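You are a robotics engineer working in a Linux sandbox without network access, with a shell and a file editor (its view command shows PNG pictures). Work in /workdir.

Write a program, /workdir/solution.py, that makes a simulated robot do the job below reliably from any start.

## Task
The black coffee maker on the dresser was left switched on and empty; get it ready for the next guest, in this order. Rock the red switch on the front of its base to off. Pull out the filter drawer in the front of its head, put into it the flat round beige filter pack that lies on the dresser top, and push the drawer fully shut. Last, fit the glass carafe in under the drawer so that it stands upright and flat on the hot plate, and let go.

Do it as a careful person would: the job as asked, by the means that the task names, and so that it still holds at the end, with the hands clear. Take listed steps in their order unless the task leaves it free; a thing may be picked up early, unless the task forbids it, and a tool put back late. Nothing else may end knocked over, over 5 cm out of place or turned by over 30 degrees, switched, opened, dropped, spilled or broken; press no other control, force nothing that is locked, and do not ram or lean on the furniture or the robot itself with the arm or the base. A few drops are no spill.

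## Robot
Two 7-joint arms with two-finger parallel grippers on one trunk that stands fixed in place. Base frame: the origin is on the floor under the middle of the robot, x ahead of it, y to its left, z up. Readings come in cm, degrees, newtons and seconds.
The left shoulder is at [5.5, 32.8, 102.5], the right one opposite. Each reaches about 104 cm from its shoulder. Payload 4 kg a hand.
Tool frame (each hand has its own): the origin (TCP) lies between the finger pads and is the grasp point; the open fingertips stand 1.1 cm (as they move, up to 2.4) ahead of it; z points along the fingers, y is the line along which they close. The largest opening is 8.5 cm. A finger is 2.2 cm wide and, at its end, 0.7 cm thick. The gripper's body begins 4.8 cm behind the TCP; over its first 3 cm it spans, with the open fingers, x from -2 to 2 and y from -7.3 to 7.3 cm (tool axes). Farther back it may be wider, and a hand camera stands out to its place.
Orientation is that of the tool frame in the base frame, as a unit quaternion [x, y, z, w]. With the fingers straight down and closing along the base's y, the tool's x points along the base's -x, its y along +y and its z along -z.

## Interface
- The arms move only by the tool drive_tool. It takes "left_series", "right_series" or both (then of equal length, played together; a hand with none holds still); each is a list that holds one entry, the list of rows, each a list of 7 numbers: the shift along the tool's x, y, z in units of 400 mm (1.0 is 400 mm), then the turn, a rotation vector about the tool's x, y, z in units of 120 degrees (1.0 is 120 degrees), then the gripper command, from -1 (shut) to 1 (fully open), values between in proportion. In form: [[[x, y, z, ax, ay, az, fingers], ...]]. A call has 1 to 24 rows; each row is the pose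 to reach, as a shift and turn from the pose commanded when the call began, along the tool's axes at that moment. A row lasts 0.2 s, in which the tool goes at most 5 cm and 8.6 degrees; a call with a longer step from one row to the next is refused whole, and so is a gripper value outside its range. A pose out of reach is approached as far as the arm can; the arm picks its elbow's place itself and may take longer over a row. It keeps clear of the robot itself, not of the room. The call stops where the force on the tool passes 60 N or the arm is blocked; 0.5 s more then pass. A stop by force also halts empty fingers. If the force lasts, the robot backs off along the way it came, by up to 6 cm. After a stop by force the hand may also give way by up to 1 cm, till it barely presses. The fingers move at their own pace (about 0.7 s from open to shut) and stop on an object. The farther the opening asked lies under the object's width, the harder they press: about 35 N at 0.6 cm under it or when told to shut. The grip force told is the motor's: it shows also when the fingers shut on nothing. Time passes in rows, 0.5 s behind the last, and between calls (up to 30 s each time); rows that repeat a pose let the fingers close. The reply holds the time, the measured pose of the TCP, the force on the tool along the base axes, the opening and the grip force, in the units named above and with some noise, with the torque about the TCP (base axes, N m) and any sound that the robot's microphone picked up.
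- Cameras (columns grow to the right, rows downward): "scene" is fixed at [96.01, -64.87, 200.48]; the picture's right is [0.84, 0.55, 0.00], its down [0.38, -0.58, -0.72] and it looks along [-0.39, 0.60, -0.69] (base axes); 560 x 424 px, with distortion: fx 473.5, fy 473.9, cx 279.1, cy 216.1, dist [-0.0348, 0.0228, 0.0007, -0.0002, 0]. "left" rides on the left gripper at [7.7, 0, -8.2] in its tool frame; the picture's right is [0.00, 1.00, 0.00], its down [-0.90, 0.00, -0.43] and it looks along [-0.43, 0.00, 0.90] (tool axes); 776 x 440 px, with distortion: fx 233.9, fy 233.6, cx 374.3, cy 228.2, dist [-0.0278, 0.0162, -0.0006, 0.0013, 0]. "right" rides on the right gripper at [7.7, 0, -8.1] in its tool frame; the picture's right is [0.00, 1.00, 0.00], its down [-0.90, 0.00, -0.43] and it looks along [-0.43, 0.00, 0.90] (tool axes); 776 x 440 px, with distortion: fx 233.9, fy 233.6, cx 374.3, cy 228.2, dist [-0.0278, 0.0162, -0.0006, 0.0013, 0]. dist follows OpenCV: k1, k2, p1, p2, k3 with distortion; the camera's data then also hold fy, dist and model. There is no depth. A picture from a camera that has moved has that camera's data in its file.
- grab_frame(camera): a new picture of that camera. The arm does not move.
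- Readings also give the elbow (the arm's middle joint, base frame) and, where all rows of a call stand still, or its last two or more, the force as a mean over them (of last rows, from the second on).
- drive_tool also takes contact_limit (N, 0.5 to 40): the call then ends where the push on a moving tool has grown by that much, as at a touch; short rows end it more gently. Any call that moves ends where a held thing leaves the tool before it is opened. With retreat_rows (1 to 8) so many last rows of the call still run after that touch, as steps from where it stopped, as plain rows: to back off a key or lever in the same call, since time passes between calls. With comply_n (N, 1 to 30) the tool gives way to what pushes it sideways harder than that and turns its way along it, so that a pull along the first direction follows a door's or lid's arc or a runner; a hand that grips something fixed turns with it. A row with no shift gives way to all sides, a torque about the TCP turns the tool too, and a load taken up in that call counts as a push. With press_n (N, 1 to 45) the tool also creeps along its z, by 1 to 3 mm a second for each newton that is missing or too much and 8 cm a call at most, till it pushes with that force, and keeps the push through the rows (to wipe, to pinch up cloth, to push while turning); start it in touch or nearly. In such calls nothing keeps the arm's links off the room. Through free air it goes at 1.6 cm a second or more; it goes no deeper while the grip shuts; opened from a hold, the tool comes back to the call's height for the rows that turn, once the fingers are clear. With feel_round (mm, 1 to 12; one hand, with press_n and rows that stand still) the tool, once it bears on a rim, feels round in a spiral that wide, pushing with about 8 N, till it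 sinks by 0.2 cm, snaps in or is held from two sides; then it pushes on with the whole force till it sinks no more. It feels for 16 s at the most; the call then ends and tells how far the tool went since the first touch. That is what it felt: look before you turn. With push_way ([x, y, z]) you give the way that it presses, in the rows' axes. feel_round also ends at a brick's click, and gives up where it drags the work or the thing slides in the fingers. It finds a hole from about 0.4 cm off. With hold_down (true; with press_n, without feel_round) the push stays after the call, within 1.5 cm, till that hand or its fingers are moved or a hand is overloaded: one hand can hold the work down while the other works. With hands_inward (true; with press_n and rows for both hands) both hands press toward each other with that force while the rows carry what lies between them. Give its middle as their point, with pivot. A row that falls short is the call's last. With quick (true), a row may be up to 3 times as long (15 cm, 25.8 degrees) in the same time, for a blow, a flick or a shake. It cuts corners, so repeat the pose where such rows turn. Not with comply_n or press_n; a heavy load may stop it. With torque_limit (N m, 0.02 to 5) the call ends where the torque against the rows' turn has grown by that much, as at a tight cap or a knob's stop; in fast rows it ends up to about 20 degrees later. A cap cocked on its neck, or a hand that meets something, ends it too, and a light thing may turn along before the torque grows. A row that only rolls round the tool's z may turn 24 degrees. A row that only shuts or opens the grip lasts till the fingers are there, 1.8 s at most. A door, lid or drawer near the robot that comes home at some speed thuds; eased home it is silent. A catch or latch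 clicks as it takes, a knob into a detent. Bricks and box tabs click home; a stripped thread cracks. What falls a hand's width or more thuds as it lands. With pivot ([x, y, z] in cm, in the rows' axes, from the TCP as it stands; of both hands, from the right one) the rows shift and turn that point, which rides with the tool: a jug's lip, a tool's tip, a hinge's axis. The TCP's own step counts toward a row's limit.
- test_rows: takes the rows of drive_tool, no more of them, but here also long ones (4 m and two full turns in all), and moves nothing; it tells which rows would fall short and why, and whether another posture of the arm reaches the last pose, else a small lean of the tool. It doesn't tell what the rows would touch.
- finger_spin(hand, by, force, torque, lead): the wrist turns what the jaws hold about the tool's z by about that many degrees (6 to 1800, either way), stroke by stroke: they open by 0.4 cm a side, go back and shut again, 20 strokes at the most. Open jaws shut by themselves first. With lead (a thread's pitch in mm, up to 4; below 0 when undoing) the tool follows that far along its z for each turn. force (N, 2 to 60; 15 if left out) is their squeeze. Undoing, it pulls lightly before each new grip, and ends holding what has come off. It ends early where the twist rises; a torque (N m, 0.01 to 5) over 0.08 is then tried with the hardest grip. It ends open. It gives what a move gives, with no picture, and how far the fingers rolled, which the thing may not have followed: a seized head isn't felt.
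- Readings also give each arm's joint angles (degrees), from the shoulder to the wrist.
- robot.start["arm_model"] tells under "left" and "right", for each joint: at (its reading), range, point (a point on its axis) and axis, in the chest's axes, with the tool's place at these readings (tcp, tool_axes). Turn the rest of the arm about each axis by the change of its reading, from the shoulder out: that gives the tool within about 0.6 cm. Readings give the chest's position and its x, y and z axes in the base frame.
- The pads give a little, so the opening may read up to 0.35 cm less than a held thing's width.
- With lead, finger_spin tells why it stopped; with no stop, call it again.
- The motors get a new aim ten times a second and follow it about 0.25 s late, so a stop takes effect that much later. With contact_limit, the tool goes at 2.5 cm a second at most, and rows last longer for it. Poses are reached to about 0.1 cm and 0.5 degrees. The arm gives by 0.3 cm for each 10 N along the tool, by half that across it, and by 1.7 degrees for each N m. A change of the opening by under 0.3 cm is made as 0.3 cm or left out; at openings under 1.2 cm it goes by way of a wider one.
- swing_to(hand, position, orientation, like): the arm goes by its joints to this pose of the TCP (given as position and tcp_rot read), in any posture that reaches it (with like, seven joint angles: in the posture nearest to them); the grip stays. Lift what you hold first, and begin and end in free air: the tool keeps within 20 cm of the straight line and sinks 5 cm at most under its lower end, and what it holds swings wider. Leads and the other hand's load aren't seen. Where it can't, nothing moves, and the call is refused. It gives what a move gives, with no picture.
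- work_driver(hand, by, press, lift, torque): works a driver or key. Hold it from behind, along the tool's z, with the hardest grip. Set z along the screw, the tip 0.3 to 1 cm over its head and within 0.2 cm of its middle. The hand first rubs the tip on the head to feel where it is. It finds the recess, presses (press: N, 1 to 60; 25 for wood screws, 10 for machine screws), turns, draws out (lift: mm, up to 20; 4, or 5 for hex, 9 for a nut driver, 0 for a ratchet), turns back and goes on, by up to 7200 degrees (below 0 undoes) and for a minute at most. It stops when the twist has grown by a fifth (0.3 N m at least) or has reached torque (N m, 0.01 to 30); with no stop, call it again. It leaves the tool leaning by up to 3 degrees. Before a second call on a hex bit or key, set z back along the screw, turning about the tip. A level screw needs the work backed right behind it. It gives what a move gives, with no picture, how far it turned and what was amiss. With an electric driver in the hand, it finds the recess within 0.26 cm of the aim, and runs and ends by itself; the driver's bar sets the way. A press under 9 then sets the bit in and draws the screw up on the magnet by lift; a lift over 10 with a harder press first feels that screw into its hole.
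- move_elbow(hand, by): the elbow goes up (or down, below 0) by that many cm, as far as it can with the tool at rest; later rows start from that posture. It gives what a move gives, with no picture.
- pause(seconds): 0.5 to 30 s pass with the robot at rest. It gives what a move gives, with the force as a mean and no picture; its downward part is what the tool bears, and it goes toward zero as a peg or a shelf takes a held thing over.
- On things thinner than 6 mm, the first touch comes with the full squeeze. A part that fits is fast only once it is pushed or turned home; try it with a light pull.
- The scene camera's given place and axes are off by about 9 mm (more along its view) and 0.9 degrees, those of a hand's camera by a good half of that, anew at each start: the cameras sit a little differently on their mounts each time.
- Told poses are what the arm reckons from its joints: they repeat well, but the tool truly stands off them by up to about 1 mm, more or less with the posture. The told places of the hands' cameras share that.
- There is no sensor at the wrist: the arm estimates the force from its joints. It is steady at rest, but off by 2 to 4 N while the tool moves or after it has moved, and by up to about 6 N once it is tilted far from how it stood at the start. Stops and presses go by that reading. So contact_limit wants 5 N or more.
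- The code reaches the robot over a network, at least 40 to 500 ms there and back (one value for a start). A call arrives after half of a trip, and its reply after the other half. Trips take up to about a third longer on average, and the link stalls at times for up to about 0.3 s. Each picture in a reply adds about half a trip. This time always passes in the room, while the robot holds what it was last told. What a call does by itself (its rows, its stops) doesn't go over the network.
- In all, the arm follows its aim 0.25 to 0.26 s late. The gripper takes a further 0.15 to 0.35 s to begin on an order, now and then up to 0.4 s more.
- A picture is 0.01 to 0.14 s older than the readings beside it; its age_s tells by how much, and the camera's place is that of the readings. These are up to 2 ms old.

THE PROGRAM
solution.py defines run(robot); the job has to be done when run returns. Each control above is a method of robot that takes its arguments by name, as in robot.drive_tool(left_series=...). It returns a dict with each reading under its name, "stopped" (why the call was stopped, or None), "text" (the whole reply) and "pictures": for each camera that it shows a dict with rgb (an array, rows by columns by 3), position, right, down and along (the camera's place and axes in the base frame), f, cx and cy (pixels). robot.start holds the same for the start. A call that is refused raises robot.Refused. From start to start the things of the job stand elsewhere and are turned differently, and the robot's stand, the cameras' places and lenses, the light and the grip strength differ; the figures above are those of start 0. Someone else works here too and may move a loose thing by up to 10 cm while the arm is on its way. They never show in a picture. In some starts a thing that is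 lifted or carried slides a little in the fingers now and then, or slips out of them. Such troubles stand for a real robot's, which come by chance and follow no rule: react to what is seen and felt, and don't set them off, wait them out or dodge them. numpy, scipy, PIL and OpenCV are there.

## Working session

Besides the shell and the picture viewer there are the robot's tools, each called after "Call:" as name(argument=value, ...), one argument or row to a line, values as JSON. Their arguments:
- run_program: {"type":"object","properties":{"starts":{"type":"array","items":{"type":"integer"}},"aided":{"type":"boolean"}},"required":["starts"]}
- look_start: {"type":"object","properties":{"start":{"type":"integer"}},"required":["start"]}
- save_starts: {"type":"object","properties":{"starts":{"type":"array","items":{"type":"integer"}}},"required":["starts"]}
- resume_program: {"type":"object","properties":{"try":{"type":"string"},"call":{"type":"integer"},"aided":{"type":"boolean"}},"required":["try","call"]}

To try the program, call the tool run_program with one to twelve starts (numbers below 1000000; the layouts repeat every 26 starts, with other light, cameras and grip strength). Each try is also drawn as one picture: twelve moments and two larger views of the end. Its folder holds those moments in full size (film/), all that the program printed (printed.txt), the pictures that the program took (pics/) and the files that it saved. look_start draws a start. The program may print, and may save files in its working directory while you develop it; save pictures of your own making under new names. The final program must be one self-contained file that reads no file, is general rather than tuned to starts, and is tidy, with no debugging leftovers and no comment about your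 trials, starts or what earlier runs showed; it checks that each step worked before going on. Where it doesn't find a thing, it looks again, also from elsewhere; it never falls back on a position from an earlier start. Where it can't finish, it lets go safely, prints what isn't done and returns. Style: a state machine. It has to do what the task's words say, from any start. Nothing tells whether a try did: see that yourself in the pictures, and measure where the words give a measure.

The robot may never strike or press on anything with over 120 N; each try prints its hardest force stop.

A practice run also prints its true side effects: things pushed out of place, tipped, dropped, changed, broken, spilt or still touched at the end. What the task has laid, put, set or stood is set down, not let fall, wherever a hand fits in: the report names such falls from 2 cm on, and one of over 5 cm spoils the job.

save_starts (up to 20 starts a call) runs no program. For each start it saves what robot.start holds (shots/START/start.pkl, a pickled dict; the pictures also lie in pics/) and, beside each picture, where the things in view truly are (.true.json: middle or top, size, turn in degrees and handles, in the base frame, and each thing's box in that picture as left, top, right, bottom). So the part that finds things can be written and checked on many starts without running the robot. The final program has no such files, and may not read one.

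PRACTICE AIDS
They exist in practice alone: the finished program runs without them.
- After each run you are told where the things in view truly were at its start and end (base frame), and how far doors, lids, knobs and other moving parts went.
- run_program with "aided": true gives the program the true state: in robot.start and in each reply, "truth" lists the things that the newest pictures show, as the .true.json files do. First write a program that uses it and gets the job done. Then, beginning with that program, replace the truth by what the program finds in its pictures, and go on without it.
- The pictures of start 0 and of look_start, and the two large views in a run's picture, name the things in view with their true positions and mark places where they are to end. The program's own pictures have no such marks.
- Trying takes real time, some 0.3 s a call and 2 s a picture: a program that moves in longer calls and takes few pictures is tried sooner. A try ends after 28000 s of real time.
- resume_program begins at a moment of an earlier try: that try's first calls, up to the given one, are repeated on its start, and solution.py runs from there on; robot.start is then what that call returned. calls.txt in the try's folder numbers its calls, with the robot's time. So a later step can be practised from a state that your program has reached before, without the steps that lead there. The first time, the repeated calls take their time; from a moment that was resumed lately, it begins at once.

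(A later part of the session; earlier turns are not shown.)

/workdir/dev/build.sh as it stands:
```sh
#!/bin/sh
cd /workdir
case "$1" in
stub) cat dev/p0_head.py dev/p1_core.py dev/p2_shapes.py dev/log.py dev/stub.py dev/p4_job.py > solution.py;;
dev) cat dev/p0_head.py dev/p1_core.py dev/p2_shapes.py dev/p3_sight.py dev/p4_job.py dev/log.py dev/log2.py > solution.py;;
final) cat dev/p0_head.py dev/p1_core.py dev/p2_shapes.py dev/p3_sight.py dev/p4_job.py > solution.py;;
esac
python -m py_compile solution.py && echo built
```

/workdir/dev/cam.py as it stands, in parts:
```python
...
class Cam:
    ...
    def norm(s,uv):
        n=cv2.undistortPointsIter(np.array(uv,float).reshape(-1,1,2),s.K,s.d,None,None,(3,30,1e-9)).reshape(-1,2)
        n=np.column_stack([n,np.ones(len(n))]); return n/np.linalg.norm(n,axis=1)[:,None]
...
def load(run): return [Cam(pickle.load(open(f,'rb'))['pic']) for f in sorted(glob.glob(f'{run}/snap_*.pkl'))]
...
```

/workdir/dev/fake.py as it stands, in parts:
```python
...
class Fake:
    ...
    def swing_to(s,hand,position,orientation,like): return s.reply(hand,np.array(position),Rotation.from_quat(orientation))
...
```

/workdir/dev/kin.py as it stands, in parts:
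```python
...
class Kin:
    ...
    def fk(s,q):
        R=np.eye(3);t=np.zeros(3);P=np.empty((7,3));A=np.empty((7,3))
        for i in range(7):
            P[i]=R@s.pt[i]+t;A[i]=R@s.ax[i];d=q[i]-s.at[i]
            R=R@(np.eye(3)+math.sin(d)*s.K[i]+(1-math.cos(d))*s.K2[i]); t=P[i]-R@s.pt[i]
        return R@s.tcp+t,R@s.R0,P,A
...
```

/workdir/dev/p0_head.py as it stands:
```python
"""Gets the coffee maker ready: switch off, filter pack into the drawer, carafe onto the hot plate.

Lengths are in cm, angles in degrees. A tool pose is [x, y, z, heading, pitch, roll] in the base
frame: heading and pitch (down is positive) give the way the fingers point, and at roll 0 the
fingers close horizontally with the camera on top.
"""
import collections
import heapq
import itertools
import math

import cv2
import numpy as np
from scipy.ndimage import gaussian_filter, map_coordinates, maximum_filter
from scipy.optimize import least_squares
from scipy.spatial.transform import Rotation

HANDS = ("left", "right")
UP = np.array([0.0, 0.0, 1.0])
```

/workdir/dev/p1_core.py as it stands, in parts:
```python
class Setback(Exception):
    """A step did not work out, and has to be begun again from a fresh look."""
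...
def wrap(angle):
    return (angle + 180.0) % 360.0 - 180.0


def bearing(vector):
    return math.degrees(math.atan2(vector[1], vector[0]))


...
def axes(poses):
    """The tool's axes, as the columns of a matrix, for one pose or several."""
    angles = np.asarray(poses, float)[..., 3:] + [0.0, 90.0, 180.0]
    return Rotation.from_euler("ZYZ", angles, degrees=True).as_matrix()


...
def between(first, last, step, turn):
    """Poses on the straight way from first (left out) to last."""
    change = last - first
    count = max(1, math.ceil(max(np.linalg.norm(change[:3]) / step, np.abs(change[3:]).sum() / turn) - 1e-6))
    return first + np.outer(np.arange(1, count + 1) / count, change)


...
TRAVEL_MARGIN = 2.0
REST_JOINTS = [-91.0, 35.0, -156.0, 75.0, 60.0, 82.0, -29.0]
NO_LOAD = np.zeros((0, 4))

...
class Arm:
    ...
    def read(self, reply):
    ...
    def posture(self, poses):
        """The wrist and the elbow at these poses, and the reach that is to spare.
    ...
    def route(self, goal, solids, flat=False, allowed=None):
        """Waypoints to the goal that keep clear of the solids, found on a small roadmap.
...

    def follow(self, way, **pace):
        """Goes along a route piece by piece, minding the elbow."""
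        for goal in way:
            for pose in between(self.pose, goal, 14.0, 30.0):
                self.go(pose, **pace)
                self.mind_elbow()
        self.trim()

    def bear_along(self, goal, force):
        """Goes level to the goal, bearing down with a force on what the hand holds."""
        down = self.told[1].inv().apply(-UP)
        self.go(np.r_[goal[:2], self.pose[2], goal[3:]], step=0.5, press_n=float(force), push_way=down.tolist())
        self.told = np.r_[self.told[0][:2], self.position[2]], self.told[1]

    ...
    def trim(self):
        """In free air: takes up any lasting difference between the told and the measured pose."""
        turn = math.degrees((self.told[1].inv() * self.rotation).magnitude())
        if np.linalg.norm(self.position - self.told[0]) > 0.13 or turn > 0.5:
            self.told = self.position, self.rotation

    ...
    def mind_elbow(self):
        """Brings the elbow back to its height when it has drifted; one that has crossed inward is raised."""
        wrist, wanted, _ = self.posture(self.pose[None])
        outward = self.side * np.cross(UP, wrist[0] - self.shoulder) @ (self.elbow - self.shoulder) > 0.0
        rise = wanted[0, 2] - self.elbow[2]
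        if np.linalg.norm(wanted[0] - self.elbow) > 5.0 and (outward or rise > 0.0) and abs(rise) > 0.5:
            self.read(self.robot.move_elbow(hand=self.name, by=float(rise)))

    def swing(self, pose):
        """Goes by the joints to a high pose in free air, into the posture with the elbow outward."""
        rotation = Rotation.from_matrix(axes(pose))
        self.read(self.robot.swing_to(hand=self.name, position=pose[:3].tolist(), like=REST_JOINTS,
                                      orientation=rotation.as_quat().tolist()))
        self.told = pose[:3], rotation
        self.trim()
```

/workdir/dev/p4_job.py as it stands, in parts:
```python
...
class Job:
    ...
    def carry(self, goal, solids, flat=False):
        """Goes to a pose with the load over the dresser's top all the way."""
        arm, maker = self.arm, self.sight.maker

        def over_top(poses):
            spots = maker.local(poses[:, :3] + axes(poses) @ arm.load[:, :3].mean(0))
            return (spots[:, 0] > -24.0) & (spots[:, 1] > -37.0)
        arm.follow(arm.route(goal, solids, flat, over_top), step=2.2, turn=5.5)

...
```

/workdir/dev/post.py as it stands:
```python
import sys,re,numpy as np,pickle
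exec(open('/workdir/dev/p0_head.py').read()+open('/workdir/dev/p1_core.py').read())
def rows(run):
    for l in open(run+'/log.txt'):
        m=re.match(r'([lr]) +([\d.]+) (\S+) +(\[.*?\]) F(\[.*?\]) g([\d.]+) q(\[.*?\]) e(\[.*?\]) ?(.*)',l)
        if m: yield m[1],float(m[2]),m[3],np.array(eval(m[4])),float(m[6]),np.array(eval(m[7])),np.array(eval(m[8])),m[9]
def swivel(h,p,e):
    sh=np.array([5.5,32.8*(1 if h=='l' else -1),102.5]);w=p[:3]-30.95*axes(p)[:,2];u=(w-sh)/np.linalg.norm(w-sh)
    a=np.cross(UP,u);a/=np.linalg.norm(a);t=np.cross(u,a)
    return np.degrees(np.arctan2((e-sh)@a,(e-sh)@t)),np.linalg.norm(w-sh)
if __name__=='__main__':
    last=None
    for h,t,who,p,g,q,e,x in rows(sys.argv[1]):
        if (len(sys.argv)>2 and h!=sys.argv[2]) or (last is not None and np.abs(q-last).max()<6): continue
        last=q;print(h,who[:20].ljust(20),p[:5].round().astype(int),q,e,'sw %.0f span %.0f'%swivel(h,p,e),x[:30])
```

```bash
cd /workdir && python dev/post.py runs/018_start3 l | head -42;  grep -m2 'out of reach' runs/018_start3/log.txt | cut -c100-600; echo; python dev/post.py runs/018_start17 r | head -24; grep TRUTH runs/018_start17/log.txt | tail -22 | sed 's/maker.*car /car /' | cut -c1-90
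```

```text
l __init__<__init__    [ 37  34 113   0  90] [-107  -15  -83   90  -15   92 -157] [  8  22 143] sw -25 span 52 
l unfold<run           [ 31  34 124   0  90] [ -90  -16  -58   75  -15  113 -152] [  5  21 143] sw -32 span 58 
l swing<unfold         [ 45  35 146 -10  25] [ -90   35 -152   74   58   79  -27] [  4  57 137] sw 95 span 59 
l travel<look_from     [ 50  25 144 -23  28] [ -74   32 -140   73   54   73  -24] [ 10  55 138] sw 78 span 59 
l travel<look_from     [ 54  14 142 -35  30] [ -53   31 -123   68   51   68  -17] [ 18  51 139] sw 72 span 61 
l travel<look_from     [ 50   7 142 -13  30] [-47   3 -99  66  38  64 -37] [  6  35 144] sw 5 span 61 
l mind_elbow<travel    [ 50   6 142 -14  30] [ -20   22 -110   66   76   86  -53] [ 20  40 142] sw 49 span 61 
l travel<look_from     [ 47  -2 142   8  30] [ 43  27 -67  41  98 112 -63] [ 20  21 140] sw 45 span 69 
l travel<look_from     [ 54   2 134   0  15] [  6  19 -74  86  93  80 -89] [ 19  33 143] sw 28 span 54 
l travel<look_from     [ 56  -2 130   0  30] [ 18  28 -71  69  86  87 -77] [ 25  28 140] sw 41 span 60 
l travel<switch_off    [ 60  -2 123   0  30] [ 14  33 -69  77  91  81 -85] [ 28  28 138] sw 41 span 57 
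l travel<slide_drawer  [ 59   2 133   0  12] [  7  23 -70  86 100  76 -92] [ 22  32 141] sw 32 span 53 
l slide_drawer<open_dr [ 65   1 133   0  12] [  7  28 -66  80 104  72 -88] [ 25  31 140] sw 34 span 56 
l bear_along<slide_dra [ 58   2 133   0  11] [  7  22 -69  88 100  76 -93] [ 21  32 142] sw 29 span 53 
l slide_drawer<open_dr [ 49   2 133   0  12] [ 10  13 -71  94  92  81 -97] [ 15  32 144] sw 19 span 50 
l travel<close_in      [ 48   8 131 -10  21] [ -1 -14 -42 102  45  35 -60] [ -4  33 143] sw -17 span 47 
l travel<close_in      [ 46  14 130 -20  30] [ 36 -19   2 103  20  38 -22] [ -4  41 142] sw 5 span 47 
l mind_elbow<travel    [ 46  14 130 -20  30] [117 -34  36 104  72  74 -62] [ 17  54 137] sw 59 span 47 
l travel<close_in      [ 49  13 120 -20  30] [119 -35  48 120  83  62 -77] [ 18  53 137] sw 53 span 39 
l close_in<take_pack   [ 51  13 119 -20  30] [122 -34  54 119  86  57 -78] [ 19  52 138] sw 51 span 39 
l take_pack<load_pack  [ 53  12 118 -20  30] [126 -33  61 117  88  55 -78] [ 20  51 138] sw 50 span 40 
l carry<lower_pack     [ 53  11 128 -33  37] [130 -39  53  92  65  69 -39] [ 24  52 135] sw 73 span 53 
l mind_elbow<carry     [ 53  11 128 -32  37] [124 -34  56  91  57  62 -34] [ 20  52 138] sw 62 span 53 
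l carry<lower_pack     [ 53  11 139 -45  45] [145 -32  64  52  47  90  -5] [ 24  45 138] sw 78 span 67 
l carry<lower_pack     [ 58   4 141 -50  42] [172 -34  80  30  54  92   5] [ 29  35 138] sw 81 span 71 
l carry<lower_pack     [ 60   3 140 -47  44] [175 -33  93  29  46  90   5] [ 28  34 138] sw 68 span 72 left hand out of reach, approa
l carry<set_pack_aside [ 52  12 140 -47  44] [136 -27  69  53  33  85   2] [ 20  45 140] sw 65 span 66 
l carry<set_pack_aside [ 54  12 132 -25  39] [114 -19  63  81  38  60 -25] [ 12  45 142] sw 37 span 57 
l mind_elbow<carry     [ 54  12 132 -25  39] [129 -29  59  81  57  72 -36] [ 19  48 139] sw 57 span 57 
l carry<set_pack_aside [ 56  12 125  -2  35] [130 -13  77  95  63  58 -68] [ 13  39 144] sw 22 span 51 
l mind_elbow<carry     [ 56  12 125  -2  35] [143 -27  71  95  78  75 -75] [ 21  43 140] sw 43 span 51 
l carry<set_pack_aside [ 58  12 118  20  30] [ 175  -30  102   96   90   90 -104] [ 27  34 139] sw 39 span 50 
l set_pack_aside<attem [ 56  12 119  20  30] [ 176  -36   91   97   93  103 -105] [ 30  34 137] sw 48 span 50 left hand out of reach, approa
l travel<close_in      [ 53  13 124   0  30] [146 -33  62 104  89  88 -86] [ 25  45 138] sw 53 span 47 
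l mind_elbow<travel    [ 53  14 124   0  30] [141 -29  64 104  85  82 -86] [ 22  45 140] sw 46 span 47 
l travel<close_in      [ 51  15 130 -20  30] [131 -43  41 101  82  82 -60] [ 25  54 134] sw 79 span 48 
l mind_elbow<travel    [ 51  15 130 -20  30] [116 -35  43 101  72  68 -56] [ 17  54 137] sw 61 span 48 
l travel<close_in      [ 53  14 120 -20  30] [118 -35  56 116  84  54 -72] [ 18  53 137] sw 54 span 41 
l close_in<take_pack   [ 55  14 119 -20  30] [122 -34  62 115  86  50 -73] [ 19  52 138] sw 51 span 41 
l take_pack<load_pack  [ 58  13 118 -20  30] [126 -34  68 112  88  49 -72] [ 20  51 138] sw 49 span 43 
l carry<lower_pack     [ 55  12 128 -33  38] [131 -39  57  88  64  67 -35] [ 24  52 135] sw 73 span 54 
l mind_elbow<carry     [ 55  12 128 -33  38] [125 -34  61  89  55  60 -30] [ 20  51 138] sw 61 span 54 
8 q[175, -33, 93, 29, 46, 90, 5] e[28, 34, 138] left hand out of reach, approached as far as the arm can: row 2 (row 2: joint 1 at its end (1 is at the shoulder); short by 1.7 cm
 q[176, -36, 91, 97, 93, 103, -105] e[30, 34, 137] left hand out of reach, approached as far as the arm can: row 3 (row 3: joint 1 at its end (1 is at the shoulder); short by 1.6 cm

r __init__<__init__    [ 37 -34 113 -90  90] [-110  -22  -76   90  -21   95 -148] [ 10 -17 141] sw 38 span 52 
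r unfold<run           [ 31 -34 124 -27  90] [ -96  -19  -57   75  -18  114 -147] [  7 -19 142] sw 40 span 58 
r swing<unfold         [ 45 -35 146  10  25] [ -90   35 -152   74   59   79  -27] [  4 -57 137] sw -95 span 59 
r travel<look_from     [ 50 -24 145  18  27] [ -77   28 -140   73   54   71  -28] [  9 -52 140] sw -66 span 59 
r travel<look_from     [ 54 -13 144  27  28] [ -54   22 -116   67   47   64  -23] [ 14 -46 142] sw -50 span 61 
r mind_elbow<travel    [ 54 -13 144  27  28] [ -45   28 -122   67   62   72  -30] [ 19 -48 140] sw -66 span 61 
r travel<look_from     [ 59  -1 142  35  30] [ -15   30 -100   54   63   70  -24] [ 26 -40 139] sw -66 span 65 
r travel<look_from     [ 59   5 138  18  22] [  4  25 -77  66  81  66 -60] [ 23 -33 141] sw -40 span 61 
r travel<look_from     [ 59  12 134   0  15] [ 36  35 -57  60 104  85 -80] [ 26 -19 137] sw -41 span 64 
r travel<close_in      [ 59   2 133  23  16] [-18  19 -81  89  86  42 -73] [ 18 -38 142] sw -29 span 53 
r mind_elbow<travel    [ 59   2 133  23  16] [-18  30 -96  89  97  56 -73] [ 25 -40 139] sw -47 span 53 
r travel<close_in      [ 60  -7 132  47  18] [ -40   54 -122   90   80   50  -29] [ 31 -56 128] sw -91 span 52 
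r mind_elbow<travel    [ 60  -7 132  47  18] [ -51   38 -106   90   48   28  -11] [ 21 -54 136] sw -62 span 52 
r travel<close_in      [ 60 -17 131  70  20] [ -45   62 -122   70   38   64   27] [ 31 -60 122] sw -105 span 60 
r mind_elbow<travel    [ 60 -17 131  70  20] [-52  40 -84  70 -17  59  62] [ 21 -55 135] sw -57 span 61 
r travel<close_in      [ 61 -26 130  93  22] [-32  56 -78  23  -9 108  68] [ 35 -52 127] sw -75 span 72 
r travel<close_in      [ 60 -24 123  93  22] [-40  57 -81  46  -7  92  73] [ 32 -57 126] sw -72 span 68 
r mind_elbow<travel    [ 60 -24 123  93  22] [-38  50 -60  47 -26  95  82] [ 31 -54 130] sw -52 span 68 
r take_carafe<fit_cara [ 60 -18 121  93  22] [-37  49 -60  56 -26  85  84] [ 31 -52 131] sw -47 span 65 
r carry<fit_carafe     [ 58 -11 123  69  22] [-48  30 -66  88 -42  49  83] [ 19 -49 139] sw -36 span 53 
r mind_elbow<carry     [ 58 -11 123  68  22] [-52  39 -83  88 -20  42  68] [ 21 -54 136] sw -50 span 53 
r carry<fit_carafe     [ 57  -4 123  44  22] [-52  17 -83 105 -33  10  52] [ 12 -43 143] sw -24 span 45 
r mind_elbow<carry     [ 57  -4 123  44  22] [ -47   37 -103  105   78   24  -46] [ 22 -52 136] sw -55 span 45 
r carry<fit_carafe     [ 56   3 123  20  22] [ -2  14 -62 101  88  41 -91] [ 15 -34 143] sw -17 span 47 
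TRUTH shut_drawer car [-21.31 -20.59   0.  ] 113.0 0
TRUTH calibrate car [-21.31 -20.59   0.  ] 113.0 0
TRUTH calibrate car [-21.31 -20.59   0.  ] 113.0 0
TRUTH close_in car [-21.31 -20.59   0.  ] 113.0 0
TRUTH close_in car [-21.31 -20.59   0.  ] 113.0 0
TRUTH close_in car [-21.31 -20.59   0.  ] 113.0 0
TRUTH slide_carafe_in car [-15.87  -0.47   2.7 ] 12.0 4
TRUTH set_carafe_down car [-16.12  -0.31   0.  ] -3.0 0
TRUTH close_in car [-16.12  -0.31   0.  ] -3.0 0
TRUTH close_in car [-16.12  -0.31   0.  ] -3.0 0
TRUTH close_in car [-16.12  -0.31   0.  ] -3.0 0
TRUTH slide_carafe_in car [-15.12  -0.16   1.3 ] 1.0 14
TRUTH set_carafe_down car [-14.92   0.04   0.  ] 1.0 0
TRUTH close_in car [-14.92   0.04   0.  ] 1.0 0
TRUTH close_in car [-14.92   0.04   0.  ] 1.0 0
TRUTH close_in car [-14.92   0.04   0.  ] 1.0 0
TRUTH slide_carafe_in car [-14.52   0.04   3.5 ] 1.0 1
TRUTH slide_carafe_in car [-10.92   0.04   3.6 ] 1.0 1
TRUTH slide_carafe_in car [-8.02 -0.06  3.6 ] 1.0 1
TRUTH slide_carafe_in car [-4.52  0.04  3.6 ] 1.0 1
TRUTH slide_carafe_in car [-1.52  0.04  3.6 ] 1.0 1
TRUTH set_carafe_down car [-0.12  0.07  2.5 ] 2.0 0
```

```bash
cd /workdir && python - <<'EOF'
c=open('dev/p1_core.py').read()
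a=c.index('    def swing(self, pose):')
c=c[:a]+'''    def swing(self, pose):
        """Goes by the joints to a pose in free air, into the posture with the elbow outward."""
        wrist, elbow, _ = self.posture(pose[None])
        upper, fore = (elbow[0] - self.shoulder) / self.upper, unit(wrist[0] - elbow[0])
        hinge, mirror = unit(np.cross(upper, fore)), np.array([-self.side, 1.0, self.side])
        frames = [Rotation.from_matrix(np.column_stack([np.cross(hinge, link), hinge, link])) for link in (upper, fore)]
        rotation = Rotation.from_matrix(axes(pose))
        at_shoulder = frames[0].as_euler("ZYZ", degrees=True) * mirror
        at_wrist = wrap((frames[1].inv() * rotation).as_euler("ZYZ", degrees=True) - [0.0, 0.0, 180.0])
        like = [*at_shoulder, math.degrees(math.acos(min(upper @ fore, 1.0))), *at_wrist * [self.side, 1.0, self.side]]
        self.read(self.robot.swing_to(hand=self.name, position=pose[:3].tolist(), like=[float(q) for q in like],
                                      orientation=rotation.as_quat().tolist()))
        self.told = pose[:3], rotation
        if np.linalg.norm(self.position - pose[:3]) > 1.0:
            self.told = self.position, self.rotation
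            raise Setback("the %s hand was held back" % self.name)
'''
c=c.replace("REST_JOINTS = [-91.0, 35.0, -156.0, 75.0, 60.0, 82.0, -29.0]\n","")
a=c.index('    def follow(self'); b=c.index('    def bear_along')
c=c[:a]+'''    def follow(self, way):
        """Goes along a route in hops that are short enough to be nearly straight, each into the chosen posture."""
        self.mind_elbow()
        for goal in way:
            for pose in between(self.pose, goal, 10.0, 20.0):
                self.swing(pose)
        self.trim()

'''+c[b:]
c=c.replace('''def bearing(vector):''','''def unit(vectors):
    return vectors / np.linalg.norm(vectors, axis=-1, keepdims=True)


def bearing(vector):''')
open('dev/p1_core.py','w').write(c)
p=open('dev/p4_job.py').read()
p=p.replace("arm.follow(arm.route(goal, solids, flat, over_top), step=2.2, turn=5.5)","arm.follow(arm.route(goal, solids, flat, over_top))")
open('dev/p4_job.py','w').write(p)
EOF
dev/build.sh stub
```

```text
built
```

Call:
run_program(
  starts=[3,6],
  aided=true,
)

```text
start 3: the program ran to its end; ended at 259 s after 170 calls; force stops 0; side effects: brewer carafe broken; brewer carafe was dropped, not set down; picture: runs/019_start3/film.png
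truly, at the start (base frame, cm): coffee maker switch middle [66.2, -2.5, 116.3], turned to 12.0 degrees (shut -12.0, open 12.0); coffee maker filter drawer middle [72.1, 1.5, 131.1], slid to 0.0 (shut 0.0, open 10.0); regular coffee filter pack middle [54.2, 11.3, 115.7], turned -132.0 degrees; coffee carafe middle [77.4, -14.8, 119.9], turned -83.0 degrees; coffee maker hot plate top [72.8, 1.5, 117.5], turned -90.0 degrees; top dresser drawer middle [62.3, 46.3, 90.7], slid to 0.0 (shut 0.0, open 35.2); television power key middle [71.4, 19.6, 126.0], slid to -0.0 (shut 0.0, open 0.2); television channel down key middle [71.4, 19.6, 132.0], slid to -0.0 (shut 0.0, open 0.2); television volume up key middle [71.4, 19.6, 135.0], slid to -0.0 (shut 0.0, open 0.2); television volume down key middle [71.4, 19.6, 138.0], slid to -0.0 (shut 0.0, open 0.2)
truly, at the end (base frame, cm): coffee maker switch middle [66.0, -2.5, 116.2], turned to -12.0 degrees (shut -12.0, open 12.0); coffee maker filter drawer middle [71.9, 1.5, 131.1], slid to 0.0 (shut 0.0, open 10.0); coffee carafe middle [-596.0, -564.4, -5994.9], turned -22.0 degrees; coffee maker hot plate top [72.6, 1.5, 117.5], turned -90.0 degrees; television volume down key middle [71.4, 19.6, 138.0], slid to -0.0 (shut 0.0, open 0.2); television volume up key middle [71.4, 19.6, 135.0], slid to -0.0 (shut 0.0, open 0.2); television channel down key middle [71.4, 19.6, 132.0], slid to -0.0 (shut 0.0, open 0.2); television channel up key middle [71.4, 19.6, 129.0], slid to -0.0 (shut 0.0, open 0.2); television power key middle [71.4, 19.6, 126.0], slid to -0.0 (shut 0.0, open 0.2); television middle [72.0, 60.2, 142.2], turned -90.0 degrees
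truly, parts that move: coffee maker switch turns from -12 (shut) to 12 (open) degrees: 12 at the start, -12 to 12 on the way, -12 at the end; coffee maker filter drawer slides from 0 (shut) to 100 (open) mm: 0 at the start, 0 to 100 on the way, 0 at the end; top dresser drawer slides from 0 (shut) to 352 (open) mm: 0 at the start, 0 to 0 on the way, 0 at the end; television power key slides from 0 (shut) to 2 (open) mm: -0 at the start, -0 to -0 on the way, -0 at the end; television channel down key slides from 0 (shut) to 2 (open) mm: -0 at the start, -0 to -0 on the way, -0 at the end; television volume up key slides from 0 (shut) to 2 (open) mm: -0 at the start, -0 to -0 on the way, -0 at the end; television volume down key slides from 0 (shut) to 2 (open) mm: -0 at the start, -0 to -0 on the way, -0 at the end; television channel up key slides from 0 (shut) to 2 (open) mm: -0 at the start, -0 to -0 on the way, -0 at the end
fit_carafe: it found no way there; nothing moved
set_carafe_aside: it found no way there; nothing moved
fit_carafe: no hand has room to take the carafe
shift_carafe: no hand has room to take the carafe
shift_carafe: no hand has room to take the carafe
shift_carafe: no hand has room to take the carafe
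shift_carafe: no hand has room to take the carafe
shift_carafe: no hand has room to take the carafe
shift_carafe: no hand has room to take the carafe
shift_carafe: no hand has room to take the carafe
Not done: stand the carafe on the hot plate

start 6: the program ran to its end; ended at 317 s after 165 calls; force stops 0; side effects: none; picture: runs/019_start6/film.png
truly, at the start (base frame, cm): coffee maker switch middle [76.2, -2.5, 116.3], turned to 12.0 degrees (shut -12.0, open 12.0); coffee maker filter drawer middle [82.1, 1.5, 131.1], slid to 0.0 (shut 0.0, open 10.0); regular coffee filter pack middle [67.1, 6.8, 115.7], turned 72.0 degrees; coffee carafe middle [63.8, -10.5, 119.9], turned 109.0 degrees; coffee maker hot plate top [82.8, 1.5, 117.5], turned -90.0 degrees; top dresser drawer middle [72.3, 46.3, 90.7], slid to 0.0 (shut 0.0, open 35.2)
truly, at the end (base frame, cm): coffee maker switch middle [76.1, -2.5, 116.2], turned to -12.0 degrees (shut -12.0, open 12.0); coffee maker filter drawer middle [82.1, 1.5, 131.1], slid to 0.0 (shut 0.0, open 10.0); coffee carafe middle [80.5, 1.6, 122.4], turned 1.0 degrees; coffee maker hot plate top [82.7, 1.5, 117.5], turned -90.0 degrees; television volume down key middle [81.4, 19.6, 138.0], slid to -0.0 (shut 0.0, open 0.2); television volume up key middle [81.4, 19.6, 135.0], slid to -0.0 (shut 0.0, open 0.2); television channel down key middle [81.4, 19.6, 132.0], slid to -0.0 (shut 0.0, open 0.2); television channel up key middle [81.4, 19.6, 129.0], slid to -0.0 (shut 0.0, open 0.2); television power key middle [81.4, 19.6, 126.0], slid to -0.0 (shut 0.0, open 0.2)
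truly, parts that move: coffee maker switch turns from -12 (shut) to 12 (open) degrees: 12 at the start, -12 to 12 on the way, -12 at the end; coffee maker filter drawer slides from 0 (shut) to 100 (open) mm: 0 at the start, 0 to 100 on the way, 0 at the end; top dresser drawer slides from 0 (shut) to 352 (open) mm: 0 at the start, 0 to 0 on the way, 0 at the end; television volume down key slides from 0 (shut) to 2 (open) mm: -0 at the start, -0 to -0 on the way, -0 at the end; television volume up key slides from 0 (shut) to 2 (open) mm: -0 at the start, -0 to -0 on the way, -0 at the end; television channel down key slides from 0 (shut) to 2 (open) mm: -0 at the start, -0 to -0 on the way, -0 at the end; television channel up key slides from 0 (shut) to 2 (open) mm: -0 at the start, -0 to -0 on the way, -0 at the end; television power key slides from 0 (shut) to 2 (open) mm: -0 at the start, -0 to -0 on the way, -0 at the end
fit_carafe: the carafe has slid in the fingers
The coffee maker is ready.
```

```bash
cd /workdir && tail -42 runs/019_start3/log.txt | sed 's/maker.*car /car /' | cut -c1-215 | head -32; echo; grep -A12 -m1 'take_pack<load_pack.*g[67]' runs/019_start6/log.txt | cut -c1-170;  grep TRUTH runs/019_start6/log.txt | tail -13 | sed 's/maker.*car /car /' | cut -c1-70
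```

```text
r 197.4 swing<travel           [54.32, -15.88, 134.11, -14.13, 22.87, 0.21] F[0.5, -0.7, -5.1] g3.39 q[-21, 20, -96, 85, 87, 90, -83] e[18, -39, 142] 
r 199.8 swing<travel           [51.4, -22.19, 138.21, -5.98, 23.72, 0.32] F[0.3, -0.8, -4.9] g3.39 q[-56, 24, -130, 88, 82, 86, -69] e[14, -48, 141] 
r 201.6 swing<travel           [48.37, -28.5, 142.35, 2.01, 24.34, 0.1] F[-0.5, 0.1, -4.4] g3.39 q[-76, 31, -147, 84, 74, 82, -51] e[9, -54, 139] 
r 203.5 swing<travel           [45.46, -34.85, 146.48, 10.17, 25.32, 0.12] F[-0.4, -0.8, -5.4] g3.39 q[-89, 35, -152, 74, 59, 80, -28] e[4, -57, 137] 
l 205.4 grip<travel            [45.49, 34.81, 146.48, -10.01, 24.93, 0.2] F[-0.7, 1.6, 0.3] g3.45 q[-98, 33, -150, 74, 50, 74, -23] e[1, 55, 138] 
l 206.7 swing<travel           [46.93, 27.59, 142.61, -18.0, 24.38, -0.06] F[-2.4, 1.9, 0.2] g3.45 q[-94, 33, -148, 84, 50, 64, -26] e[3, 56, 138] 
l 208.0 swing<travel           [48.29, 20.32, 138.82, -25.85, 23.84, 0.23] F[-2.8, 3.8, 2.2] g3.45 q[-86, 33, -143, 91, 51, 55, -30] e[6, 56, 138] 
l 209.7 swing<travel           [49.74, 13.08, 135.05, -34.06, 23.14, 0.08] F[-1.4, 0.6, 0.8] g3.45 q[-64, 38, -135, 96, 66, 54, -40] e[16, 56, 136] 
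l 211.2 swing<travel           [51.17, 5.82, 131.21, -41.77, 22.95, -0.03] F[-2.6, 0.3, 0.0] g3.45 q[-54, 36, -123, 99, 67, 42, -40] e[19, 54, 137] 
l 212.6 swing<travel           [52.57, -1.44, 127.49, -49.83, 22.07, 0.28] F[-3.0, -0.2, -0.5] g3.45 q[-42, 35, -108, 99, 68, 31, -37] e[23, 50, 137] 
TRUTH close_in car [-22.66 -39.08  20.3 ] -38.0 60
l 214.5 swing<travel           [51.19, 5.89, 131.23, -42.07, 22.28, -0.0] F[-0.1, 0.2, -1.3] g3.45 q[-55, 36, -123, 99, 67, 41, -40] e[19, 54, 137] 
l 215.8 swing<travel           [49.75, 13.15, 135.03, -34.09, 23.23, 0.05] F[-3.1, 0.3, 0.1] g3.45 q[-67, 36, -135, 96, 62, 51, -38] e[14, 56, 137] 
l 217.5 swing<travel           [48.33, 20.37, 138.88, -26.14, 23.68, -0.06] F[-1.5, -0.4, 0.8] g3.45 q[-86, 33, -143, 91, 51, 55, -30] e[6, 56, 138] 
l 218.8 swing<travel           [46.84, 27.6, 142.66, -18.18, 24.16, 0.19] F[-2.5, 2.5, -0.3] g3.45 q[-92, 34, -148, 84, 52, 65, -28] e[4, 56, 137] 
l 220.1 swing<travel           [45.47, 34.83, 146.48, -9.87, 24.76, 0.08] F[-2.0, 0.9, -0.1] g3.45 q[-97, 34, -151, 75, 52, 74, -24] e[1, 56, 138] 
r 221.8 swing<travel           [37.59, -34.54, 148.81, 22.17, 31.99, 0.17] F[-0.8, -1.7, -2.8] g3.39 q[-90, 34, -159, 58, 49, 96, -13] e[4, -56, 138] 
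r 223.2 swing<travel           [37.65, -34.59, 144.86, 21.99, 32.0, 0.12] F[-0.1, -1.3, -3.8] g3.39 q[-93, 39, -160, 70, 48, 91, -17] e[3, -59, 135] 
TRUTH close_in car [-30.35 -37.84  18.4 ] -27.0 63
r 224.9 swing<travel           [40.22, -33.05, 147.77, 19.68, 24.35, 0.08] F[-1.9, -2.6, -3.9] g3.39 q[-93, 38, -159, 73, 52, 82, -21] e[3, -59, 136] 
r 226.2 swing<travel           [45.55, -34.88, 146.49, 9.99, 25.32, 0.08] F[-0.3, -0.7, -5.1] g3.39 q[-95, 34, -151, 74, 54, 76, -25] e[2, -56, 138] 
l 227.9 swing<travel           [43.31, 25.9, 145.8, -15.3, 24.54, -0.0] F[-3.0, 2.5, 0.7] g3.45 q[-76, 34, -157, 78, 67, 85, -39] e[10, 56, 138] 
l 229.4 swing<travel           [41.14, 16.95, 145.13, -20.43, 24.12, -0.12] F[-2.6, 1.9, 0.2] g3.45 q[-60, 30, -155, 80, 73, 88, -49] e[15, 52, 139] 
l 231.0 swing<travel           [38.94, 8.04, 144.49, -25.68, 23.78, 0.1] F[-1.3, 1.6, 0.9] g3.45 q[-43, 26, -148, 80, 77, 89, -55] e[18, 47, 140] 
l 232.8 swing<travel           [36.75, -0.92, 143.82, -31.17, 23.49, 0.06] F[-3.0, 4.7, 1.1] g3.45 q[-24, 22, -134, 77, 79, 86, -58] e[20, 41, 142] 
l 234.7 swing<travel           [34.5, -9.79, 143.21, -36.16, 23.09, 0.01] F[-2.4, 1.3, -0.1] g3.45 q[-9, 14, -110, 72, 70, 73, -56] e[15, 36, 144] 
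l 237.1 swing<travel           [32.35, -18.78, 142.52, -41.74, 22.65, 0.1] F[-0.9, 2.1, 1.7] g3.45 q[26, 22, -91, 65, 82, 78, -58] e[20, 28, 142] 
l 239.0 swing<travel           [30.14, -27.65, 141.83, -46.85, 22.2, 0.16] F[-3.5, 2.3, 1.9] g3.45 q[46, 27, -75, 55, 85, 74, -55] e[19, 20, 140] 
TRUTH close_in car [-22.62 -38.92  20.2 ] -36.0 61
l 241.0 swing<travel           [32.36, -18.69, 142.55, -41.83, 22.47, 0.06] F[-3.1, 0.6, -0.2] g3.45 q[25, 22, -91, 66, 82, 78, -58] e[20, 28, 142] 
l 243.3 swing<travel           [34.58, -9.84, 143.2, -36.62, 22.75, 0.21] F[-1.4, 1.0, 0.0] g3.45 q[-7, 16, -111, 73, 73, 75, -58] e[17, 36, 143] 
l 245.1 swing<travel           [36.74, -0.91, 143.86, -31.18, 23.36, -0.08] F[-2.3, 0.9, 1.5] g3.45 q[-24, 22, -134, 78, 80, 86, -58] e[20, 41, 142] 

l 110.7 take_pack<load_pack    [66.49, 7.04, 117.68, -19.89, 30.06, 0.06] F[0.0, -1.5, 3.7] g7.32 q[-25, 36, -84, 95, 91, 46, -69] e[27, 44, 137] 
l 113.0 swing<carry            [63.36, 8.88, 124.65, -21.23, 28.01, -0.26] F[1.6, -1.6, 2.8] g7.32 q[-35, 31, -94, 93, 80, 46, -60] e[22, 46, 139] 
l 114.7 swing<carry            [60.26, 10.67, 131.5, -22.56, 25.8, 0.19] F[1.6, -0.9, 3.4] g7.32 q[-45, 30, -108, 89, 73, 51, -50] e[19, 48, 139] 
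l 117.7 swing<carry            [64.12, 8.92, 139.73, -32.95, 30.21, -0.14] F[1.0, -1.8, 2.6] g7.32 q[-28, 29, -92, 57, 47, 61, -13] e[23, 43, 140] 
l 120.2 swing<carry            [70.95, 3.13, 138.76, -44.99, 30.94, -0.12] F[0.4, -2.5, 2.9] g7.32 q[-4, 36, -66, 32, 27, 66, 13] e[30, 36, 137] 
TRUTH lower_pack maker [ 82.6   1.5 115. ] 0.0 0 sw -12.0 dr 10.0 pack [-11.1   1.2  21.8] 1 car [-19.48 -10.03   0.  ] 109.0 0
l 122.9 lower_pack<load_pack   [72.17, 1.88, 136.28, -45.17, 33.74, -0.24] F[-1.2, -1.2, 4.7] g7.32 q[0, 39, -63, 28, 29, 69, 13] e[32, 34, 136] 
l 124.8 feel<lower_pack        [72.78, 1.28, 134.93, -45.07, 37.03, -0.01] F[-0.6, -1.6, 3.9] g7.32 q[7, 42, -60, 19, 31, 76, 15] e[34, 31, 134] 
l 126.4 feel<lower_pack        [72.79, 1.32, 134.18, -45.1, 37.99, 0.04] F[1.0, -1.4, 4.7] g7.32 q[7, 42, -60, 19, 32, 76, 15] e[34, 31, 134] 
l 128.3 grip<release           [72.8, 1.33, 134.18, -45.1, 37.99, 0.04] F[1.0, -1.4, 4.9] g7.76 q[7, 42, -60, 19, 32, 76, 15] e[34, 31, 134] 
l 130.9 lower_pack<load_pack   [70.91, 3.15, 138.75, -44.95, 30.85, -0.08] F[0.7, -2.9, 4.8] g7.76 q[-4, 36, -64, 32, 26, 66, 13] e[30, 36, 137] 
TRUTH lower_pack maker [ 82.6   1.5 115. ] 0.0 0 sw -12.0 dr 10.0 pack [-9.2 -0.5 14.7] 0 car [-19.48 -10.03   0.  ] 109.0 0
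l 133.4 grip<travel            [70.94, 3.14, 138.71, -44.74, 30.78, 0.02] F[0.7, -2.9, 4.7] g7.04 q[-4, 36, -64, 32, 26, 66, 13] e[30, 36, 137] 
TRUTH close_in car [-19.58 -10.03   0.  ] 109.0 0
TRUTH close_in car [-19.58 -10.03   0.  ] 109.0 0
TRUTH slide_carafe_in car [-14.65   1.23   4.8 ] 9.0 11
TRUTH set_carafe_down car [-12.95  -7.34   0.  ] 10.0 0
TRUTH close_in car [-12.75  -8.34   0.  ] 10.0 0
TRUTH close_in car [-12.75  -8.34   0.  ] 10.0 0
TRUTH close_in car [-12.75  -8.34   0.  ] 10.0 0
TRUTH slide_carafe_in car [-14.52   0.1    3.6 ] 0.0 0
TRUTH slide_carafe_in car [-11.02  -0.     3.6 ] 0.0 1
TRUTH slide_carafe_in car [-7.92 -0.1   3.6 ] 0.0 1
TRUTH slide_carafe_in car [-4.52 -0.    3.6 ] 0.0 1
TRUTH slide_carafe_in car [-1.52 -0.    3.6 ] 0.0 1
TRUTH set_carafe_down car [-0.12  0.14  2.5 ] 1.0 0
```

```bash
cd /workdir && grep -B3 -A14 -m1 'grip<take_carafe' runs/019_start3/log.txt | sed 's/maker.*car /car /' | cut -c1-235; echo; grep -A14 -m1 'grip<take_carafe' runs/019_start6/log.txt | sed 's/maker.*car /car /' | cut -c1-170
```

```text
r 168.4 close_in<take_carafe   [72.28, -8.14, 121.92, -2.8, 14.05, -0.18] F[-2.3, -0.9, -3.3] g3.39 q[-3, 37, -65, 89, 114, 67, -99] e[31, -35, 136] 
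TRUTH close_in car [  5.05 -18.36   0.  ] -83.0 0
r 170.4 take_carafe<fit_carafe [75.54, -8.36, 121.06, -2.71, 14.06, -0.09] F[-0.5, -0.3, -3.7] g3.39 q[-2, 40, -63, 85, 116, 65, -97] e[32, -35, 135] 
r 172.2 grip<take_carafe       [75.51, -8.37, 121.11, -3.54, 14.03, -0.93] F[-0.7, -1.7, -0.8] g1.25 q[-1, 40, -63, 84, 116, 66, -97] e[33, -34, 135] 
r 173.8 take_carafe<fit_carafe [75.55, -8.29, 122.78, -3.16, 14.22, 0.18] F[-1.2, -1.0, -5.6] g1.16 q[-1, 39, -64, 82, 114, 65, -95] e[32, -35, 136] 
r 176.1 swing<carry            [70.38, -11.11, 122.74, 16.84, 13.91, -0.24] F[-0.6, -0.6, -3.9] g1.16 q[-31, 36, -82, 100, 120, 41, -94] e[26, -46, 137] 
r 178.5 swing<carry            [65.24, -13.87, 122.73, 36.62, 13.92, 0.07] F[0.0, -1.5, -4.3] g1.16 q[-54, 41, -94, 105, 108, 13, -69] e[21, -56, 135] 
r 180.7 feel<let_go            [65.23, -13.83, 121.35, 36.52, 13.51, -0.76] F[-0.5, -1.9, -2.2] g1.19 q[-52, 46, -96, 107, 115, 18, -72] e[23, -57, 132] stopped in row 5 (right hand): the force on the tool changed by as much as was ask
r 182.3 grip<let_go            [65.27, -13.88, 121.36, 36.71, 13.89, 0.16] F[-0.7, -1.4, -2.1] g2.73 q[-53, 45, -96, 107, 113, 17, -71] e[23, -57, 133] 
TRUTH search car [ -0.35 -20.29   0.  ] -42.0 0
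r 185.1 grip<travel            [65.28, -13.9, 121.38, 36.83, 13.95, 0.28] F[-0.6, -1.4, -2.1] g3.39 q[-53, 45, -96, 107, 113, 17, -71] e[23, -57, 133] 
r 186.7 mind_elbow<travel      [65.28, -13.89, 121.39, 36.71, 13.89, 0.16] F[-0.3, -1.9, -1.6] g3.39 q[-53, 39, -89, 107, 126, 10, -88] e[20, -54, 136] 
r 189.0 swing<travel           [63.2, -12.77, 123.49, 22.04, 15.62, -0.69] F[0.8, -2.2, -4.3] g3.39 q[-47, 35, -99, 109, 113, 39, -86] e[21, -51, 137] 
r 190.9 swing<travel           [61.26, -11.65, 125.65, 7.43, 17.95, -0.22] F[-0.4, -0.9, -4.4] g3.39 q[-33, 29, -97, 104, 103, 61, -90] e[22, -45, 140] 
r 192.7 swing<travel           [59.16, -10.54, 127.87, -7.24, 20.07, 0.04] F[-0.1, -3.2, -3.7] g3.39 q[-11, 25, -84, 92, 95, 81, -92] e[22, -37, 141] 
r 194.6 swing<travel           [57.27, -9.6, 129.93, -21.91, 21.86, 0.09] F[-0.9, -0.7, -4.3] g3.39 q[12, 28, -70, 77, 94, 101, -92] e[25, -30, 140] 
TRUTH close_in car [-12.89 -15.95   4.  ] -70.0 58
r 197.4 swing<travel           [54.32, -15.88, 134.11, -14.13, 22.87, 0.21] F[0.5, -0.7, -5.1] g3.39 q[-21, 20, -96, 85, 87, 90, -83] e[18, -39, 142] 

r 226.6 grip<take_carafe       [65.86, -17.64, 121.24, 88.98, 21.9, 0.15] F[-0.4, -0.2, 2.0] g1.20 q[-28, 52, -51, 44, -30, 88, 82] e[34, -49, 129] 
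r 228.6 take_carafe<fit_carafe [65.87, -17.64, 122.91, 89.1, 21.97, -0.12] F[0.0, -1.7, 0.7] g1.20 q[-27, 51, -51, 41, -30, 89, 80] e[34, -49, 129] 
r 231.5 swing<carry            [64.3, -14.13, 122.92, 69.83, 22.03, -0.23] F[0.7, -1.4, 0.4] g1.20 q[-44, 42, -71, 74, -23, 52, 72] e[25, -53, 134] 
r 235.0 swing<carry            [62.71, -10.55, 122.91, 51.25, 22.33, -0.15] F[-0.2, -2.2, 2.5] g1.20 q[-51, 38, -89, 93, 10, 22, 31] e[21, -54, 136] 
r 241.5 swing<carry            [61.07, -6.91, 122.85, 32.35, 21.9, -0.01] F[0.7, -1.6, 0.1] g1.20 q[-44, 33, -97, 103, 91, 30, -65] e[21, -50, 138] 
r 244.4 swing<carry            [59.49, -3.31, 122.91, 13.12, 21.94, -0.19] F[3.2, -1.3, 1.0] g1.20 q[-18, 29, -88, 100, 100, 61, -90] e[24, -40, 140] 
r 246.8 swing<carry            [59.14, -0.78, 122.9, -3.4, 22.01, -0.08] F[2.1, -1.6, 0.5] g1.20 q[12, 30, -68, 88, 97, 81, -96] e[26, -30, 139] 
r 249.0 swing<carry            [58.66, 1.89, 122.86, -19.94, 21.97, -0.23] F[2.9, -1.4, -0.1] g1.20 q[34, 38, -52, 68, 96, 99, -97] e[27, -19, 136] 
r 250.5 slide_carafe_in<fit_carafe [58.71, 1.83, 124.77, -19.94, 21.97, -0.23] F[2.8, -1.7, -0.4] g1.20 q[35, 37, -51, 66, 96, 99, -94] e[27, -19, 136] 
TRUTH slide_carafe_in car [-14.65   1.23   4.8 ] 9.0 11
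r 252.9 feel<draw_carafe_out   [58.7, 1.85, 122.84, -19.94, 21.97, -0.23] F[3.8, -3.1, -0.3] g1.20 q[34, 38, -51, 68, 95, 98, -97] e[27, -19, 136] 
r 254.4 swing<carry            [58.23, 1.82, 122.87, -19.94, 21.97, -0.23] F[4.0, -2.6, 0.1] g1.20 q[34, 38, -54, 69, 97, 100, -98] e[28, -20, 136] 
r 256.8 feel<set_carafe_down   [58.24, 1.83, 121.07, -19.94, 21.97, -0.23] F[3.3, -2.3, -0.1] g1.20 q[33, 38, -53, 72, 96, 100, -100] e[28, -19, 136] 
r 258.6 grip<release           [58.24, 1.84, 121.08, -20.01, 21.98, -0.16] F[2.6, -1.8, 1.6] g3.40 q[33, 38, -53, 72, 96, 100, -100] e[28, -19, 136] 
r 260.7 set_carafe_down<set_carafe_aside [52.92, 3.75, 123.4, -19.94, 21.97, -0.23] F[2.9, -1.7, 2.1] g3.40 q[41, 36, -50, 70, 93, 104, -100] e[25, -18, 137] 
```

```bash
cd /workdir && cat > dev/t8.py <<'EOF'
import sys; sys.path.insert(0,'/workdir/dev')
from post import *
from kin import Kin,Rot
import glob,warnings; warnings.filterwarnings('ignore')
st=pickle.load(open('/workdir/shots/0/start.pkl','rb'));K={h[0]:Kin(st['arm_model'][h]) for h in HANDS}
D=[]
for run in glob.glob('runs/016_*')+glob.glob('runs/018_*'):
    last={}
    for h,t,who,p,g,q,e,x in rows(run):
        if h in last and who.startswith(('travel','carry','bear','slide_dr')) and not x and abs(last[h][0][4])<80 and np.linalg.norm((p-last[h][0])[:3])>3 and np.abs(last[h][1]).max()<165 and np.abs(q).max()<165: D.append((h,*last[h],p,q,who))
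        last[h]=p,q
print(len(D))
def sim(h,p0,q0,p1,W=np.ones(7),sub=1.):
    k=K[h];q=np.radians(q0);N=[]
    pp,RR,_,_=k.fk(q);off=pp-p0[:3];Ro=RR@axes(p0).T
    for p in between(p0,p1,1.*sub,2.5*sub):
        for _ in range(2):
            pp,RR,P,A=k.fk(q);e=np.r_[(p[:3]+off-pp)/100,Rot.from_matrix(Ro@axes(p)@RR.T).as_rotvec()]
            J=np.vstack([np.cross(A,pp-P).T/100,A.T]);Jw=J*W
            q=q+W*(Jw.T@np.linalg.solve(Jw@Jw.T+1e-6*np.eye(6),e))
    n=np.linalg.svd(J)[2][-1]
    return np.degrees(q),n
if __name__=='__main__':
  E=[]
  for h,p0,q0,p1,q1,who in D[::4]:
    q,n=sim(h,p0,q0,p1);d=(q1-q)@n
    if d<0:n=-n;d=-d
    E.append(d)
    if d>8 and len(E)<70:print(h,who[:8],q0,q1,q.round().astype(int),'d%.0f'%d,'centre-grad %.0f'%(n@q1))
  print(np.percentile(E,[25,50,75,90,100]))
EOF
python dev/t8.py
```

```text
369
l travel<l [ 20  10  21  55 -37  65  34] [ 75  30  55  31  13  82 -39] [ 67  27  25  31  35  85 -46] d39 centre-grad 45
l travel<c [ 98 -10  70  91  22  34 -14] [127 -10 104 104  30  15 -23] [130  -8 108 104  23  15 -16] d11 centre-grad -30
l travel<l [ 24  -4  15  70 -25  60  28] [ 64  19 -11  43  63  96 -60] [ 57  20 -23  43  69  99 -62] d16 centre-grad -32
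l carry<lo [ 88  -1  65 111  20   9 -21] [107 -13  78  96  17  31  -6] [102 -10  78  96   6  30   4] d17 centre-grad 59
l travel<l [ 24   3  20  63 -31  62  32] [ 70  22  14  38  47  88 -53] [ 65  22   3  38  53  90 -54] d13 centre-grad -2
l travel<s [ 92 -12  51  88  42  40 -36] [ 66  -5  15 105  84  51 -93] [ 78  -6  25 105  85  52 -93] d15 centre-grad -74
r travel<c [ 78  27  28  61  56  56 -74] [ -5   4 -15  93 -68  36  77] [ 22   3  13  94 -70  39  78] d39 centre-grad 5
r carry<se [113  35 107 106 -82  28  53] [100  39  68  72  28  61 -76] [ 97  71 127  72 -46  70 -29] d105 centre-grad -5
[  0.35227496   0.79065552   1.77269621   4.91689409 104.55682859]
```

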